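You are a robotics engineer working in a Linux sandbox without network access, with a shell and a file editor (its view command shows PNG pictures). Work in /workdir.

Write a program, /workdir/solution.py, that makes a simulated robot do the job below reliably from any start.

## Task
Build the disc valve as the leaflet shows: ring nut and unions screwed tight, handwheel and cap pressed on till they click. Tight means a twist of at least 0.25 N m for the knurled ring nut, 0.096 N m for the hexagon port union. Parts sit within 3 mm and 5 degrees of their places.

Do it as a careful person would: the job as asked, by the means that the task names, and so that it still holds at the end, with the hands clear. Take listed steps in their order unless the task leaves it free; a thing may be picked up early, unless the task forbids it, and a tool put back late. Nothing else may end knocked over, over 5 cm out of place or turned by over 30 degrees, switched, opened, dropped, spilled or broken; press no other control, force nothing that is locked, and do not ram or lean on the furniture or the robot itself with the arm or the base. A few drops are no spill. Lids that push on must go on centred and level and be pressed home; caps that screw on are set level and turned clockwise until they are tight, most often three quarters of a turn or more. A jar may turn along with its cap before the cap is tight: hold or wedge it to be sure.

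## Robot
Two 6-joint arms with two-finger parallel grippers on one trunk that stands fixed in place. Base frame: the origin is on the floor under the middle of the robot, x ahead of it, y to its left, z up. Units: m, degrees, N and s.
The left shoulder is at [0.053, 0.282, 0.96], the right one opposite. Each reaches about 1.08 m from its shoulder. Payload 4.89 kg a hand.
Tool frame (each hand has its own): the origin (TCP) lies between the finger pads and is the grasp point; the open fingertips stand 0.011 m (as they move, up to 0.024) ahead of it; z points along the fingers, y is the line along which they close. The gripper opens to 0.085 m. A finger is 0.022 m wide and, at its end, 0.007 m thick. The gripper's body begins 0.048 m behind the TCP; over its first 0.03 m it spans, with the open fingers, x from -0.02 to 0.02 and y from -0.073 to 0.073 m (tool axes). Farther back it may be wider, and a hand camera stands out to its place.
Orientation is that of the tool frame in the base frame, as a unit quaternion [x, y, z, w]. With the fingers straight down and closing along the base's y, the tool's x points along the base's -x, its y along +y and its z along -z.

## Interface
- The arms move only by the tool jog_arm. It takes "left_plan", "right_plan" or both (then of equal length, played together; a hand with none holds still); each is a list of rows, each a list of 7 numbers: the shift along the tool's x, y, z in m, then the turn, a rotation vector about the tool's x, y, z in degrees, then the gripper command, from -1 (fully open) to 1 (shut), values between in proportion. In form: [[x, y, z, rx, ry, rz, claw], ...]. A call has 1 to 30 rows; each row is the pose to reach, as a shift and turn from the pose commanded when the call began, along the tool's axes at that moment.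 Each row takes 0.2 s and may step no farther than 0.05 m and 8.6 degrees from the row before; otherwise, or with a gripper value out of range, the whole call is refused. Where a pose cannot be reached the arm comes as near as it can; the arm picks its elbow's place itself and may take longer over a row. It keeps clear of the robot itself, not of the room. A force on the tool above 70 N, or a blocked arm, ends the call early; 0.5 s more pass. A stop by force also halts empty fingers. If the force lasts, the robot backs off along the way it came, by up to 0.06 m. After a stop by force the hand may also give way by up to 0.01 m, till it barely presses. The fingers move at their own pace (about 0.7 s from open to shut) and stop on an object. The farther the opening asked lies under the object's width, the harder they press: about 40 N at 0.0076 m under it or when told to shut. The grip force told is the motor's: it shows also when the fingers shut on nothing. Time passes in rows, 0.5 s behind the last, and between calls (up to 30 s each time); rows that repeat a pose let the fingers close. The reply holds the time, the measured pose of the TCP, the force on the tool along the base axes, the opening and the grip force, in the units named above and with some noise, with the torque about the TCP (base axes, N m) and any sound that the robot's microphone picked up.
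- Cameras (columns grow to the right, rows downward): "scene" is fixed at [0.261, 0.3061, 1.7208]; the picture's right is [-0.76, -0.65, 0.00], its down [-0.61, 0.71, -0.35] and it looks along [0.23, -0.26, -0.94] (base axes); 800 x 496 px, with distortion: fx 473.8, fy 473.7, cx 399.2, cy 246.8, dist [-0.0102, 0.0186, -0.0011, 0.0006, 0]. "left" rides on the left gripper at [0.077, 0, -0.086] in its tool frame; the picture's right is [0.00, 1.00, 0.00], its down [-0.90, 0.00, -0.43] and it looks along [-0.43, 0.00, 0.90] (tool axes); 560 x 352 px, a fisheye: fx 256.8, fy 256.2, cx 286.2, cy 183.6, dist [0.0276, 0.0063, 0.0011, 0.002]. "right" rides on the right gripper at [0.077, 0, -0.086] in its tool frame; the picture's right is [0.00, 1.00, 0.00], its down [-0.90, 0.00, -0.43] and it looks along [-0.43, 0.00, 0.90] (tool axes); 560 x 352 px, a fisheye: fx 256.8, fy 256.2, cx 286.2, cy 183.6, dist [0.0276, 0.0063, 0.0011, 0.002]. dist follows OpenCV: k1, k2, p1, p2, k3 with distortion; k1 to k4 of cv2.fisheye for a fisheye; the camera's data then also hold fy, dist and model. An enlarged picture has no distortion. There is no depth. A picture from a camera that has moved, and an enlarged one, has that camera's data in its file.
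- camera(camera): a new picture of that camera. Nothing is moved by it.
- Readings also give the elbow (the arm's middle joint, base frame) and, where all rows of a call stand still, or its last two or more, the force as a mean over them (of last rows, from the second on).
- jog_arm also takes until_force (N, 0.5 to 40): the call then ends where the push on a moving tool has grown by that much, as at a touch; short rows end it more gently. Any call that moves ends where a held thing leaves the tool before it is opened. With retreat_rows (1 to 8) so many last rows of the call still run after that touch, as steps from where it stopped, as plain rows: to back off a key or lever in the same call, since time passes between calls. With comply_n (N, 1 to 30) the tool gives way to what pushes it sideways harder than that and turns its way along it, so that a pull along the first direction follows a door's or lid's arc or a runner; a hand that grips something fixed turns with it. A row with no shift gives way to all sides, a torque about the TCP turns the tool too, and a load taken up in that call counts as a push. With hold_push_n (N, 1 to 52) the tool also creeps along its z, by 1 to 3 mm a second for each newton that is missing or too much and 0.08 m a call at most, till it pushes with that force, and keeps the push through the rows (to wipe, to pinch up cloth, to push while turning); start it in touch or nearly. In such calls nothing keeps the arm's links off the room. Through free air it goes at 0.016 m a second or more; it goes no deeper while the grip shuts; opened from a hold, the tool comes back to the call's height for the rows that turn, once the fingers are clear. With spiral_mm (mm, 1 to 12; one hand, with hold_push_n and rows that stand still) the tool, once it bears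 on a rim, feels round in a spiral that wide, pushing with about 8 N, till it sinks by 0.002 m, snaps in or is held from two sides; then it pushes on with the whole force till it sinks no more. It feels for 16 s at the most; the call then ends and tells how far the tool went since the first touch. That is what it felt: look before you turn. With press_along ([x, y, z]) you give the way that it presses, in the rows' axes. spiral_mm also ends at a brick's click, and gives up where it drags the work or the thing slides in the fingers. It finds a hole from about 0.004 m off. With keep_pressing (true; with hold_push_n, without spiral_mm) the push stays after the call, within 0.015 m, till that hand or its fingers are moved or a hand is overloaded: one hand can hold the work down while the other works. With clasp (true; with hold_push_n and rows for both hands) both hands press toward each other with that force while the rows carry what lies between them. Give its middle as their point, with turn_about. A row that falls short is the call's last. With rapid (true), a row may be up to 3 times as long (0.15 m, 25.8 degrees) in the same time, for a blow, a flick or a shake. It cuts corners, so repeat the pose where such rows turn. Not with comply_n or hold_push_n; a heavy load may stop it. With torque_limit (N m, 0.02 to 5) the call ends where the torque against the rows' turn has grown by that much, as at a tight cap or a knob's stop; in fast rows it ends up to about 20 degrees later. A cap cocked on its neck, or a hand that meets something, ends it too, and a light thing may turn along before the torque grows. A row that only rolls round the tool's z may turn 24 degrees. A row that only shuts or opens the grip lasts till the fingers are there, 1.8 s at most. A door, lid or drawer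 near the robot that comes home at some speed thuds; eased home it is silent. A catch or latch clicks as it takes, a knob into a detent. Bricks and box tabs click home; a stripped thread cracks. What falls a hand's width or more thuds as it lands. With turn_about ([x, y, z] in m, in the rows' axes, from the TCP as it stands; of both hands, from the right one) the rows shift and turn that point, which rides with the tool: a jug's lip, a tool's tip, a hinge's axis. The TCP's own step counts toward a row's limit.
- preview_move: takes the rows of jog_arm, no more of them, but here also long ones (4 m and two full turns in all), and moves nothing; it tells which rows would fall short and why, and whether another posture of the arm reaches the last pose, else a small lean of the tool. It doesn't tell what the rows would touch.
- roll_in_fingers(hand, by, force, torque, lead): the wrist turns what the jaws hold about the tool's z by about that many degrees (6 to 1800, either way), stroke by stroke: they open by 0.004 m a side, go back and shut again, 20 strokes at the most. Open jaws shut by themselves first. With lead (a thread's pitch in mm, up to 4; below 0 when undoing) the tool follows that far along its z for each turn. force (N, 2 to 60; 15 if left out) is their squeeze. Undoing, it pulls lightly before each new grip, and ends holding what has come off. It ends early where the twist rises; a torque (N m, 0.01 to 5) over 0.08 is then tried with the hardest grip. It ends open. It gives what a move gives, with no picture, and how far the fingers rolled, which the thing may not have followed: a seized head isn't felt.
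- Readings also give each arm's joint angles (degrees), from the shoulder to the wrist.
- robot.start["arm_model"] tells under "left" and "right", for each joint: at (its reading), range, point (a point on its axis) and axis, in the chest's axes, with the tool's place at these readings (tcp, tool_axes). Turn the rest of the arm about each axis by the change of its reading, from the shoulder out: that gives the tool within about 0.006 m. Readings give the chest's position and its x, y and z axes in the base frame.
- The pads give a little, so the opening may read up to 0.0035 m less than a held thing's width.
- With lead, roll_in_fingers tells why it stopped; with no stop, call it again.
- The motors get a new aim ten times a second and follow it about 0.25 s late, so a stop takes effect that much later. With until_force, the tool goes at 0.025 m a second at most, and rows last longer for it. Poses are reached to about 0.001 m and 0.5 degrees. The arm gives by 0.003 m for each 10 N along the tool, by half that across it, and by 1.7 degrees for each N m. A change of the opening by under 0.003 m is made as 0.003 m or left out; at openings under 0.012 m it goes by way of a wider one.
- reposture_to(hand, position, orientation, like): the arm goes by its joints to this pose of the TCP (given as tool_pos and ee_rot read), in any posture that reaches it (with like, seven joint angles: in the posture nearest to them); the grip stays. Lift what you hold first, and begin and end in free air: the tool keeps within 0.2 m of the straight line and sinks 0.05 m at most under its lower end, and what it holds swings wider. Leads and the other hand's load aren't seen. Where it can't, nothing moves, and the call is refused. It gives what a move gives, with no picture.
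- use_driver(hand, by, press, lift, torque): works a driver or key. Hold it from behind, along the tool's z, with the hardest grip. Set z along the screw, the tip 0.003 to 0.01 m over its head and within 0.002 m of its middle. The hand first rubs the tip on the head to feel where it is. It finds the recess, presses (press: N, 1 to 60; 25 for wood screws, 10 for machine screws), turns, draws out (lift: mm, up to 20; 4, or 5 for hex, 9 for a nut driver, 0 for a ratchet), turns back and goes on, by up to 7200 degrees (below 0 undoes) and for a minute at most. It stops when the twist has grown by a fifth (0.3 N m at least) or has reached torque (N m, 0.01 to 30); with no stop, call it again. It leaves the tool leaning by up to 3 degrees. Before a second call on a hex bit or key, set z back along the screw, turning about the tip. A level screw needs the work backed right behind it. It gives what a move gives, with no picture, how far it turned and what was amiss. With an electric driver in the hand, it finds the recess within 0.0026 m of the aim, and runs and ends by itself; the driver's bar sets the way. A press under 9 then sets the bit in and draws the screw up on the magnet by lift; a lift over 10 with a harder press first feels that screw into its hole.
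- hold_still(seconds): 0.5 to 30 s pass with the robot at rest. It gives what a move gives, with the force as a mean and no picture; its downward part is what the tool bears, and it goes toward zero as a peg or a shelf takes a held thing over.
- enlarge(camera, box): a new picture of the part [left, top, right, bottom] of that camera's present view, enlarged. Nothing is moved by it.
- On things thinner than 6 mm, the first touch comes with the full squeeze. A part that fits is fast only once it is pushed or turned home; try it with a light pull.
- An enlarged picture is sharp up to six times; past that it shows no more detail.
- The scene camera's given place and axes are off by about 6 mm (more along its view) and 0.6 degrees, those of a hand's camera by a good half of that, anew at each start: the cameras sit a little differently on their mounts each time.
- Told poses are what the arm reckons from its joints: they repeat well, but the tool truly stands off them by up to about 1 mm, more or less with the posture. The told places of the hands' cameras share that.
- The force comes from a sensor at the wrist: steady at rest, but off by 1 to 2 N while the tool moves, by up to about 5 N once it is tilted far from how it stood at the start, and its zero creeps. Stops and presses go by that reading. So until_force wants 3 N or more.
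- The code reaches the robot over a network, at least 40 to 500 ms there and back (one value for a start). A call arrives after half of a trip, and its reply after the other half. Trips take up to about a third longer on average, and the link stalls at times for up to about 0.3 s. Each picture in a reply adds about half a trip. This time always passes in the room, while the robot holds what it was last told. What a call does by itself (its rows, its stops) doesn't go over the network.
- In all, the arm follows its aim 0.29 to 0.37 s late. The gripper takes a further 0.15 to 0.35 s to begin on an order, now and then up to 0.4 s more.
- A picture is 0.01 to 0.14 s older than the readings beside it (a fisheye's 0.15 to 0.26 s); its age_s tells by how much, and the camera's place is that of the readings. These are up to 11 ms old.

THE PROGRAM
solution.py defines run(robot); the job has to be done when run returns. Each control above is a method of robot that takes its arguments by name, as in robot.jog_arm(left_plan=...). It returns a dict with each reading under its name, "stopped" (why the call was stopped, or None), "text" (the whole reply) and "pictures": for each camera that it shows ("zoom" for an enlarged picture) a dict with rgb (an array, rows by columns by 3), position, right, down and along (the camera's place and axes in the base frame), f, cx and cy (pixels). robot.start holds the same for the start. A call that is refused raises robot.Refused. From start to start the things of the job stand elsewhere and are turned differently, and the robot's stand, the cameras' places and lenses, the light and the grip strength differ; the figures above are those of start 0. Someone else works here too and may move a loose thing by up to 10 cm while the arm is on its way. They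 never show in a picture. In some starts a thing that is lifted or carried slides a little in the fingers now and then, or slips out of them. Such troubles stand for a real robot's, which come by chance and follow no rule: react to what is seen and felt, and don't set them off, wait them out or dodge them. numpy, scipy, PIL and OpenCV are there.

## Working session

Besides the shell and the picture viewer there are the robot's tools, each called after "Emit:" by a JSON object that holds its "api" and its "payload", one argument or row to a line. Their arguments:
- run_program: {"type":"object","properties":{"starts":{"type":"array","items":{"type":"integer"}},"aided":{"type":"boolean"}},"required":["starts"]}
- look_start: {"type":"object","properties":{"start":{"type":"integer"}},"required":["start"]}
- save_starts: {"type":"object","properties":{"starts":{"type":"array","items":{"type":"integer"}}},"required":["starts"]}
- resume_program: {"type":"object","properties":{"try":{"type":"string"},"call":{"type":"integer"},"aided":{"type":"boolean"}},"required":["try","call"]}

Start 0 reads:
clock: 0.0
left_tool_pos: [0.6554, 0.2546, 1.0386]
left_ee_rot: [0.0, 1.0, 0.0, 0.0]
left_contact_force: [0.0, 0.0, 0.0]
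left_wrist_torque: [0.0, 0.0, 0.0]
left_opening: 0.0853
left_gripper_force: 0.1
left_joint angles: [3.0, 16.5, 0.0, 86.2, 102.8, 90.0, 3.0]
left_elbow: [0.18, 0.4069, 1.367]
right_tool_pos: [0.5287, -0.292, 1.032]
right_ee_rot: [0.0, 1.0, 0.0, 0.0]
right_contact_force: [0.0, 0.0, 0.0]
right_wrist_torque: [0.0, 0.0, 0.0]
right_opening: 0.0853
right_gripper_force: 0.1
right_joint angles: [-0.7, -1.2, 0.0, 107.6, 106.4, 90.0, -0.7]
right_elbow: [0.051, -0.4129, 1.385]
chest position: [0.0001, 0.0, 0.96]
chest axes: [[1.0, 0.0, 0.0], [0.0, 1.0, 0.0], [0.0, 0.0, 1.0]]
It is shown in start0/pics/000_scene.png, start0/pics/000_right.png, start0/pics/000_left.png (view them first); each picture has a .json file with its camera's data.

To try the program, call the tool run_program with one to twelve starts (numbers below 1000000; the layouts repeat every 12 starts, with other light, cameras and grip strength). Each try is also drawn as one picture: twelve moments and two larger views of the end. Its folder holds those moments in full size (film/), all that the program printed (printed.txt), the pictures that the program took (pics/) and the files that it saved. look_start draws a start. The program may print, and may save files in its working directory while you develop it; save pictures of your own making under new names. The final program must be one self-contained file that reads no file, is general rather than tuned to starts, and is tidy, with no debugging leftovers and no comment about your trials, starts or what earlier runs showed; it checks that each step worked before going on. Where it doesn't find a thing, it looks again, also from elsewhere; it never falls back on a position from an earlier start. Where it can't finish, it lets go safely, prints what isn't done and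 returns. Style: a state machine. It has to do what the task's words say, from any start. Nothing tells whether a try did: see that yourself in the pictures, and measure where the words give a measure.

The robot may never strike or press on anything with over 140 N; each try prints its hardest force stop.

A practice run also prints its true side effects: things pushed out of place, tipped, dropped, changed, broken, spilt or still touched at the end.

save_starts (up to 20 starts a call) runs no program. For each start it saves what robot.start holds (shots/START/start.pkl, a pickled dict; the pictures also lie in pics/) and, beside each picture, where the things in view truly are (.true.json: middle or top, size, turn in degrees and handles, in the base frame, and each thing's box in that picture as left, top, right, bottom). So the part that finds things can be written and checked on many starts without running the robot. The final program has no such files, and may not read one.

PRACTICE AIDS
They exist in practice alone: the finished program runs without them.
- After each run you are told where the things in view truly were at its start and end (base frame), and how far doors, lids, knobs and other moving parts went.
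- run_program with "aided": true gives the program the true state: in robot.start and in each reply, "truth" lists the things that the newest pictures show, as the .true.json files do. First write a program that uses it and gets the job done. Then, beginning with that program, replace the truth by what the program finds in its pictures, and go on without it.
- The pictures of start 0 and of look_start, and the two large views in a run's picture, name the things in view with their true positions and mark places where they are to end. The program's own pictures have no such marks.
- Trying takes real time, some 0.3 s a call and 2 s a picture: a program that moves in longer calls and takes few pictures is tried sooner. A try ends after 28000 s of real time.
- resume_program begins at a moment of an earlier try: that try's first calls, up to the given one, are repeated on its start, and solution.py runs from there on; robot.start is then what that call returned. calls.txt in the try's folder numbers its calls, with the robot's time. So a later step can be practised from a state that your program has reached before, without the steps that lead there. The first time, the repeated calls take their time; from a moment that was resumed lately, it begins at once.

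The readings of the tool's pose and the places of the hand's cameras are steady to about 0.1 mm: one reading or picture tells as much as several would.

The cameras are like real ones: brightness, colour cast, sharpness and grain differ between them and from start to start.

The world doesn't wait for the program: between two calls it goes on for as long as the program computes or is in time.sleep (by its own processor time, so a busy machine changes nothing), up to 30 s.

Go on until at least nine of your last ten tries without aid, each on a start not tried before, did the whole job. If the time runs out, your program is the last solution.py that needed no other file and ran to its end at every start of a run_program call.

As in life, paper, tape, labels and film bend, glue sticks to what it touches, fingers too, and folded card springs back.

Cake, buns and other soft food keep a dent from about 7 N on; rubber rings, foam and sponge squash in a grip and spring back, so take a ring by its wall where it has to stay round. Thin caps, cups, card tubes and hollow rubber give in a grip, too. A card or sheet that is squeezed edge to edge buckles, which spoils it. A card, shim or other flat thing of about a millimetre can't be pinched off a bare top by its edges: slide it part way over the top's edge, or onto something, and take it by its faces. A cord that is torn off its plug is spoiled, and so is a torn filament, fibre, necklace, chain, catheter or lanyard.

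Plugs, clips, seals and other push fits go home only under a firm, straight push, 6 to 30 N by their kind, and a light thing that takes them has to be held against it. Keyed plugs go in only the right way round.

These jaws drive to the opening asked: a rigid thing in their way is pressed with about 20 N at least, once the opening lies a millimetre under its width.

```bash
cd /workdir; ls -laR . | head -50; cat start0/pics/*.json; nproc; free -g; python3 -c "import sys, cv2, scipy, numpy; print(sys.version, cv2.__version__, scipy.__version__, numpy.__version__)"; pip list 2>/dev/null
```

```text
.:
total 16
drwxr-xr-x  4 agent agent 4096 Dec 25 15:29 .
drwxr-xr-x 22 root  root  4096 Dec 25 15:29 ..
drwxr-xr-x  2 agent agent 4096 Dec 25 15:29 pics
drwxr-xr-x  3 agent agent 4096 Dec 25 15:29 start0

./pics:
total 8
drwxr-xr-x 2 agent agent 4096 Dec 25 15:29 .
drwxr-xr-x 4 agent agent 4096 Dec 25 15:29 ..

./start0:
total 12
drwxr-xr-x 3 agent agent 4096 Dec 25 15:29 .
drwxr-xr-x 4 agent agent 4096 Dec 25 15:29 ..
drwxr-xr-x 2 agent agent 4096 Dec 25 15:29 pics

./start0/pics:
total 1156
drwxr-xr-x 2 agent agent   4096 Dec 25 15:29 .
drwxr-xr-x 3 agent agent   4096 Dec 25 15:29 ..
-rw-r--r-- 1 agent agent    271 Jan  1  1970 000_left.json
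-rw-r--r-- 1 agent agent 334199 Jan  1  1970 000_left.png
-rw-r--r-- 1 agent agent    270 Jan  1  1970 000_right.json
-rw-r--r-- 1 agent agent 334933 Jan  1  1970 000_right.png
-rw-r--r-- 1 agent agent    277 Jan  1  1970 000_scene.json
-rw-r--r-- 1 agent agent 491468 Jan  1  1970 000_scene.png
{"position": [0.5785, 0.2544, 1.1252], "right": [-0.0008, 1.0, -0.0013], "down": [0.9025, 0.0012, 0.4306], "along": [0.4306, -0.0007, -0.9025], "f": 256.8, "cx": 286.2, "cy": 183.6, "fy": 256.2, "dist": [0.0276, 0.0063, 0.0011, 0.002], "model": "fisheye", "age_s": 0.167}{"position": [0.4523, -0.292, 1.1193], "right": [-0.0007, 1.0, -0.0008], "down": [0.9025, 0.001, 0.4306], "along": [0.4306, -0.0004, -0.9025], "f": 256.8, "cx": 286.2, "cy": 183.6, "fy": 256.2, "dist": [0.0276, 0.0063, 0.0011, 0.002], "model": "fisheye", "age_s": 0.234}{"position": [0.261, 0.3061, 1.7208], "right": [-0.7578, -0.6525, 0.0], "down": [-0.6119, 0.7106, -0.3473], "along": [0.2266, -0.2632, -0.9378], "f": 473.8, "cx": 399.2, "cy": 246.8, "fy": 473.7, "dist": [-0.0102, 0.0186, -0.0011, 0.0006, 0], "model": "radial", "age_s": 0.064}2
               total        used        free      shared  buff/cache   available
Mem:               3           0           3           0           0           3
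Swap:              0           0           0
3.13.15 (main, Aug  5 2026, 12:25:43) [GCC 15.3.0] 4.12.0 1.16.1 2.3.5
```

View /workdir/start0/pics/000_scene.png

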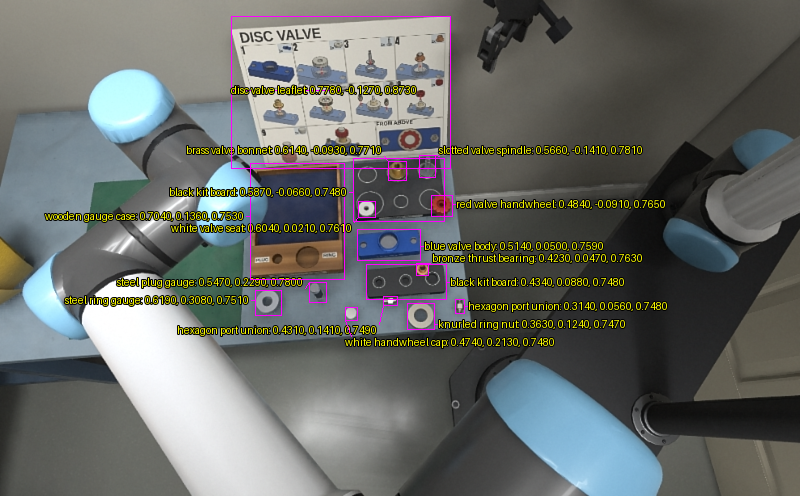

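View /workdir/start0/pics/000_right.png

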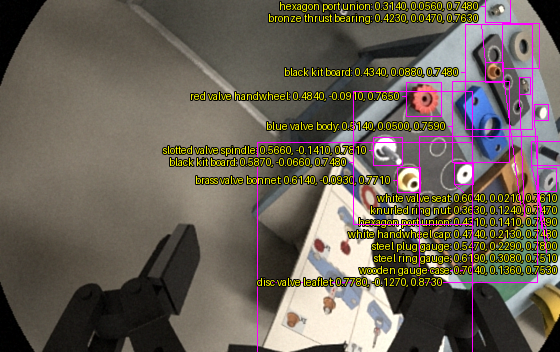

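View /workdir/start0/pics/000_left.png

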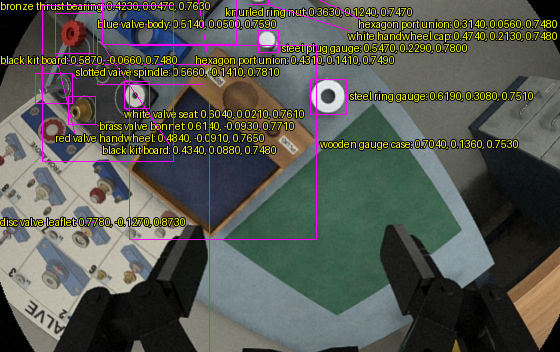

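Emit:
{"api": "save_starts", "payload": {
  "starts": [0,1,2,3,4,5,6,7,8,9,10,11]
}}

```text
shots/0: start.pkl, pics/000_scene.true.json, pics/000_right.true.json, pics/000_left.true.json
shots/1: start.pkl, pics/000_scene.true.json, pics/000_right.true.json, pics/000_left.true.json
shots/2: start.pkl, pics/000_scene.true.json, pics/000_right.true.json, pics/000_left.true.json
shots/3: start.pkl, pics/000_scene.true.json, pics/000_right.true.json, pics/000_left.true.json
shots/4: start.pkl, pics/000_scene.true.json, pics/000_right.true.json, pics/000_left.true.json
shots/5: start.pkl, pics/000_scene.true.json, pics/000_right.true.json, pics/000_left.true.json
shots/6: start.pkl, pics/000_scene.true.json, pics/000_right.true.json, pics/000_left.true.json
shots/7: start.pkl, pics/000_scene.true.json, pics/000_right.true.json, pics/000_left.true.json
shots/8: start.pkl, pics/000_scene.true.json, pics/000_right.true.json, pics/000_left.true.json
shots/9: start.pkl, pics/000_scene.true.json, pics/000_right.true.json, pics/000_left.true.json
shots/10: start.pkl, pics/000_scene.true.json, pics/000_right.true.json, pics/000_left.true.json
shots/11: start.pkl, pics/000_scene.true.json, pics/000_right.true.json, pics/000_left.true.json
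```

```bash
cd /workdir; cat > solution.py <<'EOF'
def run(robot):
    print(robot.start.keys())
    print(robot.start.get("text"))
    print(robot.start["arm_model"])
    print([m for m in dir(robot) if not m.startswith('_')])
    for box in ([230,10,460,170],[235,30,345,125],[340,25,455,125],[245,110,360,175],[350,105,460,175],[340,150,470,260],[335,240,475,340]):
        r = robot.enlarge(camera="scene", box=box)
        print(r["text"])
        print({k:(v if k!='rgb' else v.shape) for k,v in r["pictures"]["zoom"].items()})
EOF
```

```text
(no output)
```

Emit:
{"api": "run_program", "payload": {
  "starts": [0],
  "aided": true
}}

```text
start 0: the program ran to its end; ended at 2 s after 7 calls; force stops 0; side effects: none; picture: runs/002_start0/film.png
truly, at the start (base frame, m): blue valve body middle [0.514, 0.05, 0.759], turned -134.0 degrees; white valve seat middle [0.604, 0.021, 0.761], turned 126.0 degrees; slotted valve spindle middle [0.566, -0.141, 0.781], turned -24.0 degrees; bronze thrust bearing middle [0.423, 0.047, 0.763], turned -79.0 degrees; brass valve bonnet middle [0.614, -0.093, 0.771], turned 148.0 degrees; knurled ring nut middle [0.363, 0.124, 0.747], turned 145.0 degrees; hexagon port union middle [0.431, 0.141, 0.749], turned 135.0 degrees; hexagon port union middle [0.314, 0.056, 0.748], turned 37.0 degrees; red valve handwheel middle [0.484, -0.091, 0.765], turned 135.0 degrees; white handwheel cap middle [0.474, 0.213, 0.748], turned 29.0 degrees; steel plug gauge middle [0.547, 0.229, 0.78], turned 169.0 degrees; steel ring gauge middle [0.619, 0.308, 0.751], turned -121.0 degrees; wooden gauge case middle [0.704, 0.136, 0.753], turned -135.0 degrees; disc valve leaflet middle [0.778, -0.127, 0.873], turned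 -135.0 degrees; black kit board middle [0.587, -0.066, 0.748], turned -135.0 degrees; black kit board middle [0.434, 0.088, 0.748], turned -135.0 degrees
truly, at the end (base frame, m): blue valve body middle [0.514, 0.05, 0.759], turned -134.0 degrees; white valve seat middle [0.604, 0.021, 0.761], turned 126.0 degrees; slotted valve spindle middle [0.566, -0.141, 0.781], turned -24.0 degrees; bronze thrust bearing middle [0.423, 0.047, 0.763], turned -79.0 degrees; brass valve bonnet middle [0.614, -0.093, 0.771], turned 148.0 degrees; knurled ring nut middle [0.363, 0.124, 0.747], turned 145.0 degrees; hexagon port union middle [0.431, 0.141, 0.749], turned 135.0 degrees; hexagon port union middle [0.314, 0.056, 0.748], turned 37.0 degrees; red valve handwheel middle [0.484, -0.091, 0.765], turned 135.0 degrees; white handwheel cap middle [0.474, 0.213, 0.748], turned 29.0 degrees; steel plug gauge middle [0.547, 0.229, 0.78], turned 169.0 degrees; steel ring gauge middle [0.619, 0.308, 0.751], turned -121.0 degrees; wooden gauge case middle [0.704, 0.136, 0.753], turned -135.0 degrees; disc valve leaflet middle [0.778, -0.127, 0.873], turned -135.0 degrees; black kit board middle [0.587, -0.066, 0.748], turned -135.0 degrees; black kit board middle [0.434, 0.088, 0.748], turned -135.0 degrees
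0.2142]], 'axis': [[0.0, 0.0, 1.0], [0.013, 0.9999, 0.0], [0.0, 0.0, 0.0], [0.013, 0.9999, 0.0], [-0.013, -0.9999, 0.0], [-0.9999, 0.013, 0.0003], [-0.0003, 0.0003, -1.0]], 'slides': [False, False, False, False, False, False, False], 'tcp': [0.5287, -0.292, 0.0721], 'tool_axes': [[-1.0, -0.0001, 0.0003], [-0.0001, 1.0, 0.0003], [-0.0003, 0.0003, -1.0]]}}
['Refused', 'start']
3.12 times; it has an f, cx and cy of its own
{'position': array([0.261 , 0.3061, 1.7208]), 'right': array([-0.7578, -0.6525,  0.    ]), 'down': array([-0.6119,  0.7106, -0.3473]), 'along': array([ 0.2266, -0.2632, -0.9378]), 'f': 1478.3, 'cx': 569.4, 'cy': 738.7, 'age_s': 0.107, 'rgb': (499, 800, 3)}
5.25 times; it has an f, cx and cy of its own
{'position': array([0.261 , 0.3061, 1.7208]), 'right': array([-0.7578, -0.6525,  0.    ]), 'down': array([-0.6119,  0.7106, -0.3473]), 'along': array([ 0.2266, -0.2632, -0.9378]), 'f': 2487.3, 'cx': 973.9, 'cy': 1138.5, 'age_s': 0.11, 'rgb': (499, 800, 3)}
4.99 times; it has an f, cx and cy of its own
{'position': array([0.261 , 0.3061, 1.7208]), 'right': array([-0.7578, -0.6525,  0.    ]), 'down': array([-0.6119,  0.7106, -0.3473]), 'along': array([ 0.2266, -0.2632, -0.9378]), 'f': 2364.6, 'cx': 408.8, 'cy': 1106.9, 'age_s': 0.104, 'rgb': (499, 800, 3)}
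6.95 times; it has an f, cx and cy of its own
{'position': array([0.261 , 0.3061, 1.7208]), 'right': array([-0.7578, -0.6525,  0.    ]), 'down': array([-0.6119,  0.7106, -0.3473]), 'along': array([ 0.2266, -0.2632, -0.9378]), 'f': 3291.4, 'cx': 1072.5, 'cy': 974.1, 'age_s': 0.097, 'rgb': (499, 800, 3)}
7.12 times; it has an f, cx and cy of its own
{'position': array([0.261 , 0.3061, 1.7208]), 'right': array([-0.7578, -0.6525,  0.    ]), 'down': array([-0.6119,  0.7106, -0.3473]), 'along': array([ 0.2266, -0.2632, -0.9378]), 'f': 3374.8, 'cx': 358.9, 'cy': 1010.4, 'age_s': 0.07, 'rgb': (499, 800, 3)}
4.54 times; it has an f, cx and cy of its own
{'position': array([0.261 , 0.3061, 1.7208]), 'right': array([-0.7578, -0.6525,  0.    ]), 'down': array([-0.6119,  0.7106, -0.3473]), 'along': array([ 0.2266, -0.2632, -0.9378]), 'f': 2150.6, 'cx': 373.7, 'cy': 439.3, 'age_s': 0.063, 'rgb': (499, 800, 3)}
4.98 times; it has an f, cx and cy of its own
{'position': array([0.261 , 0.3061, 1.7208]), 'right': array([-0.7578, -0.6525,  0.    ]), 'down': array([-0.6119,  0.7106, -0.3473]), 'along': array([ 0.2266, -0.2632, -0.9378]), 'f': 2360.7, 'cx': 371.1, 'cy': 33.7, 'age_s': 0.113, 'rgb': (499, 800, 3)}
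```

```bash
cd /workdir; ls -R runs/002_start0; cat runs/002_start0/printed.txt | head -c 5000; cat runs/002_start0/calls.txt; cat shots/0/pics/000_scene.true.json
```

```text
runs/002_start0:
calls.txt
film
film.png
pics
printed.txt
solution.py

runs/002_start0/film:
00_0s.png
01_0s.png
02_0s.png
03_0s.png
04_0s.png
05_0s.png
06_2s.png
07_2s.png
08_2s.png
09_2s.png
10_2s.png
11_2s.png

runs/002_start0/pics:
000_left.json
000_left.png
000_right.json
000_right.png
000_scene.json
000_scene.png
001_zoom.json
001_zoom.png
002_zoom.json
002_zoom.png
003_zoom.json
003_zoom.png
004_zoom.json
004_zoom.png
005_zoom.json
005_zoom.png
006_zoom.json
006_zoom.png
007_zoom.json
007_zoom.png
dict_keys(['stopped', 'text', 'clock', 'left_tool_pos', 'left_ee_rot', 'left_contact_force', 'left_wrist_torque', 'left_opening', 'left_gripper_force', 'left_joint angles', 'left_elbow', 'right_tool_pos', 'right_ee_rot', 'right_contact_force', 'right_wrist_torque', 'right_opening', 'right_gripper_force', 'right_joint angles', 'right_elbow', 'chest position', 'chest axes', 'truth', 'pictures', 'arm_model'])
clock: 0.0
left_tool_pos: [0.6554, 0.2546, 1.0386]
left_ee_rot: [0.0, 1.0, 0.0, 0.0]
left_contact_force: [0.0, 0.0, 0.0]
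left_wrist_torque: [0.0, 0.0, 0.0]
left_opening: 0.0853
left_gripper_force: 0.1
left_joint angles: [3.0, 16.5, 0.0, 86.2, 102.8, 90.0, 3.0]
left_elbow: [0.18, 0.4069, 1.367]
right_tool_pos: [0.5287, -0.292, 1.032]
right_ee_rot: [0.0, 1.0, 0.0, 0.0]
right_contact_force: [0.0, 0.0, 0.0]
right_wrist_torque: [0.0, 0.0, 0.0]
right_opening: 0.0853
right_gripper_force: 0.1
right_joint angles: [-0.7, -1.2, 0.0, 107.6, 106.4, 90.0, -0.7]
right_elbow: [0.051, -0.4129, 1.385]
chest position: [0.0001, 0.0, 0.96]
chest axes: [[1.0, 0.0, 0.0], [0.0, 1.0, 0.0], [0.0, 0.0, 1.0]]
{'left': {'at': [2.98, 16.53, 0.0, 86.24, 102.76, 90.0, 2.98], 'range': [[-170.0, 170.0], [-95.0, 112.0], [0.0, 0.0], [2.0, 164.0], [-66.0, 273.0], [-170.0, 170.0], [-175.0, 175.0]], 'point': [[0.06, 0.42, 0.0], [0.0528, 0.2822, 0.0], [0.0528, 0.2822, 0.0], [0.1804, 0.4067, 0.4074], [0.5622, 0.3868, 0.3209], [0.5556, 0.26, 0.3209], [0.6554, 0.2548, 0.2208]], 'axis': [[0.0, 0.0, -1.0], [0.052, 0.9986, 0.0], [0.0, 0.0, 0.0], [0.052, 0.9986, 0.0], [-0.052, -0.9986, 0.0], [0.9986, -0.052, -0.0001], [0.0001, 0.0, 1.0]], 'slides': [False, False, False, False, False, False, False], 'tcp': [0.6554, 0.2548, 0.0788], 'tool_axes': [[-1.0, 0.0, 0.0001], [0.0, 1.0, 0.0], [-0.0001, 0.0, -1.0]]}, 'right': {'at': [-0.74, -1.21, 0.0, 107.62, 106.39, 89.99, -0.75], 'range': [[-170.0, 170.0], [-95.0, 112.0], [0.0, 0.0], [2.0, 164.0], [-66.0, 273.0], [-170.0, 170.0], [-175.0, 175.0]], 'point': [[0.06, -0.42, 0.0], [0.0618, -0.282, 0.0], [0.0618, -0.282, 0.0], [0.0511, -0.4129, 0.4249], [0.4271, -0.4178, 0.3142], [0.4288, -0.2908, 0.3142], [0.5287, -0.292, 0.2142]], 'axis': [[0.0, 0.0, 1.0], [0.013, 0.9999, 0.0], [0.0, 0.0, 0.0], [0.013, 0.9999, 0.0], [-0.013, -0.9999, 0.0], [-0.9999, 0.013, 0.0003], [-0.0003, 0.0003, -1.0]], 'slides':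 [False, False, False, False, False, False, False], 'tcp': [0.5287, -0.292, 0.0721], 'tool_axes': [[-1.0, -0.0001, 0.0003], [-0.0001, 1.0, 0.0003], [-0.0003, 0.0003, -1.0]]}}
['Refused', 'start']
3.12 times; it has an f, cx and cy of its own
{'position': array([0.261 , 0.3061, 1.7208]), 'right': array([-0.7578, -0.6525,  0.    ]), 'down': array([-0.6119,  0.7106, -0.3473]), 'along': array([ 0.2266, -0.2632, -0.9378]), 'f': 1478.3, 'cx': 569.4, 'cy': 738.7, 'age_s': 0.107, 'rgb': (499, 800, 3)}
5.25 times; it has an f, cx and cy of its own
{'position': array([0.261 , 0.3061, 1.7208]), 'right': array([-0.7578, -0.6525,  0.    ]), 'down': array([-0.6119,  0.7106, -0.3473]), 'along': array([ 0.2266, -0.2632, -0.9378]), 'f': 2487.3, 'cx': 973.9, 'cy': 1138.5, 'age_s': 0.11, 'rgb': (499, 800, 3)}
4.99 times; it has an f, cx and cy of its own
{'position': array([0.261 , 0.3061, 1.7208]), 'right': array([-0.7578, -0.6525,  0.    ]), 'down': array([-0.6119,  0.7106, -0.3473]), 'along': array([ 0.2266, -0.2632, -0.9378]), 'f': 2364.6, 'cx': 408.8, 'cy': 1106.9, 'age_s': 0.104, 'rgb': (499, 800, 3)}
6.95 times; it has an f, cx and cy of its own
{'position': array([0.261 , 0.3061, 1.7208]), 'right': array([-0.7578, -0.6525,  0.    ]), 'down': array([-0.6119,  0.7106, -0.3473]), 'along': array([ 0.2266, -0.2632, -0.9378]), 'f': 3291.4, 'cx': 1072.5, 'cy': 974.1, 'age_s': 0.097, 'rgb': (499, 800, 3)}
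7.12 times; it has an f, cx and cy of its own
{'position': array([0.261 , 0.3061, 1.7208]), 'right': array([-0.7578, -0.6525,  0.    ]), 'down': array([-0.6119,  0.7106, -0.3473]), 'along': array([ 0.2266, -0.2632, -0.9378]), 'f': 3374.8, 'cx': 358.9, 'cy': 1010.4, 'age_s': 0.07, 'rgb': (499, 800, 3)}
4.54 times; it has an f, cx and cy of its own
{'position': array([0.261 , 0.3061, 1.7208]), 'right': array([-0.7578, -0.6525,  0.    ]), 'down': array([-0.6119,  0.7106, -0.3473]), 'along': array([ 0.2266, -0.2632, -0.9378]), 'f': 2150.6, 'cx': 373.7, 'cy': 439.3, 'age_s': 0.063, 'rgb': (499, 800, 3)}
4.98 times; it has an f, cx and cy of its own
{'position': array([0.261 , 0.3061, 1.7208]), 'right': array([-0.7578, -0.6525,  0.    ]), 'down': array([-0.6119,  0.7106, -0.3473]), 'along': array([ 0.2266, -0.2632, -0.9378]), 'f': 2360.7, 'cx': 371.1, 'cy': 33.7, 'age_s': 0.113, 'rgb': (499, 800, 3)}
1 0.1 s enlarge
2 0.4 s enlarge
3 0.6 s enlarge
4 0.9 s enlarge
5 1.1 s enlarge
6 1.4 s enlarge
7 1.6 s enlarge
{"time_s": 0.0, "things": [{"name": "blue valve body", "centre": [0.514, 0.05, 0.759], "size": [0.132, 0.05, 0.038], "yaw": -134.0, "tilt": 0, "foot_top_z": [0.74, 0.778], "box": [357, 229, 420, 260]}, {"name": "white valve seat", "centre": [0.604, 0.021, 0.761], "size": [0.036, 0.036, 0.01], "yaw": 126.0, "tilt": 0, "foot_top_z": [0.756, 0.766], "box": [358, 201, 375, 217]}, {"name": "slotted valve spindle", "centre": [0.566, -0.141, 0.781], "size": [0.036, 0.036, 0.066], "yaw": -24.0, "tilt": 0, "foot_top_z": [0.748, 0.814], "box": [419, 155, 435, 177]}, {"name": "bronze thrust bearing", "centre": [0.423, 0.047, 0.763], "size": [0.026, 0.026, 0.014], "yaw": -79.0, "tilt": 0, "foot_top_z": [0.756, 0.77], "box": [416, 263, 428, 275]}, {"name": "brass valve bonnet", "centre":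 [0.614, -0.093, 0.771], "size": [0.041, 0.041, 0.029], "yaw": 148.0, "tilt": 0, "foot_top_z": [0.756, 0.785], "box": [388, 161, 406, 180]}, {"name": "knurled ring nut", "centre": [0.363, 0.124, 0.747], "size": [0.054, 0.054, 0.014], "yaw": 145.0, "tilt": 0, "foot_top_z": [0.74, 0.754], "box": [407, 303, 434, 329]}, {"name": "hexagon port union", "centre": [0.431, 0.141, 0.749], "size": [0.02, 0.017, 0.027], "yaw": 135.0, "tilt": 90, "foot_top_z": [0.739, 0.76], "box": [383, 296, 397, 305]}, {"name": "hexagon port union", "centre": [0.314, 0.056, 0.748], "size": [0.02, 0.017, 0.027], "yaw": 37.0, "tilt": 90, "foot_top_z": [0.74, 0.757], "box": [455, 299, 464, 313]}, {"name": "red valve handwheel", "centre": [0.484, -0.091, 0.765], "size": [0.042, 0.042, 0.019], "yaw": 135.0, "tilt": 0, "foot_top_z": [0.756, 0.775], "box": [431, 195, 452, 216]}, {"name": "white handwheel cap", "centre": [0.474, 0.213, 0.748], "size": [0.024, 0.024, 0.015], "yaw": 29.0, "tilt": 0, "foot_top_z": [0.74, 0.755], "box": [345, 307, 357, 320]}, {"name": "steel plug gauge", "centre": [0.547, 0.229, 0.78], "size": [0.02, 0.02, 0.08], "yaw": 169.0, "tilt": 0, "foot_top_z": [0.74, 0.82], "box": [309, 282, 326, 302]}, {"name": "steel ring gauge", "centre": [0.619, 0.308, 0.751], "size": [0.048, 0.048, 0.022], "yaw": -121.0, "tilt": 0, "foot_top_z": [0.74, 0.762], "box": [255, 290, 281, 315]}, {"name": "wooden gauge case", "centre": [0.704, 0.136, 0.753], "size": [0.192, 0.252, 0.026], "yaw": -135.0, "tilt": 0, "foot_top_z": [0.74, 0.766], "box": [250, 163, 344, 279]}, {"name": "disc valve leaflet", "centre": [0.778, -0.127, 0.873], "size": [0.42, 0.193, 0.265], "yaw": -135.0, "tilt": 0, "foot_top_z": [0.74, 1.005], "box": [231, 16, 450, 168]}, {"name": "black kit board", "centre": [0.587, -0.066, 0.748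], "size": [0.2, 0.138, 0.016], "yaw": -135.0, "tilt": 0, "foot_top_z": [0.74, 0.756], "box": [353, 158, 444, 221]}, {"name": "black kit board", "centre": [0.434, 0.088, 0.748], "size": [0.164, 0.06, 0.016], "yaw": -135.0, "tilt": 0, "foot_top_z": [0.74, 0.756], "box": [366, 264, 446, 299]}]}
```

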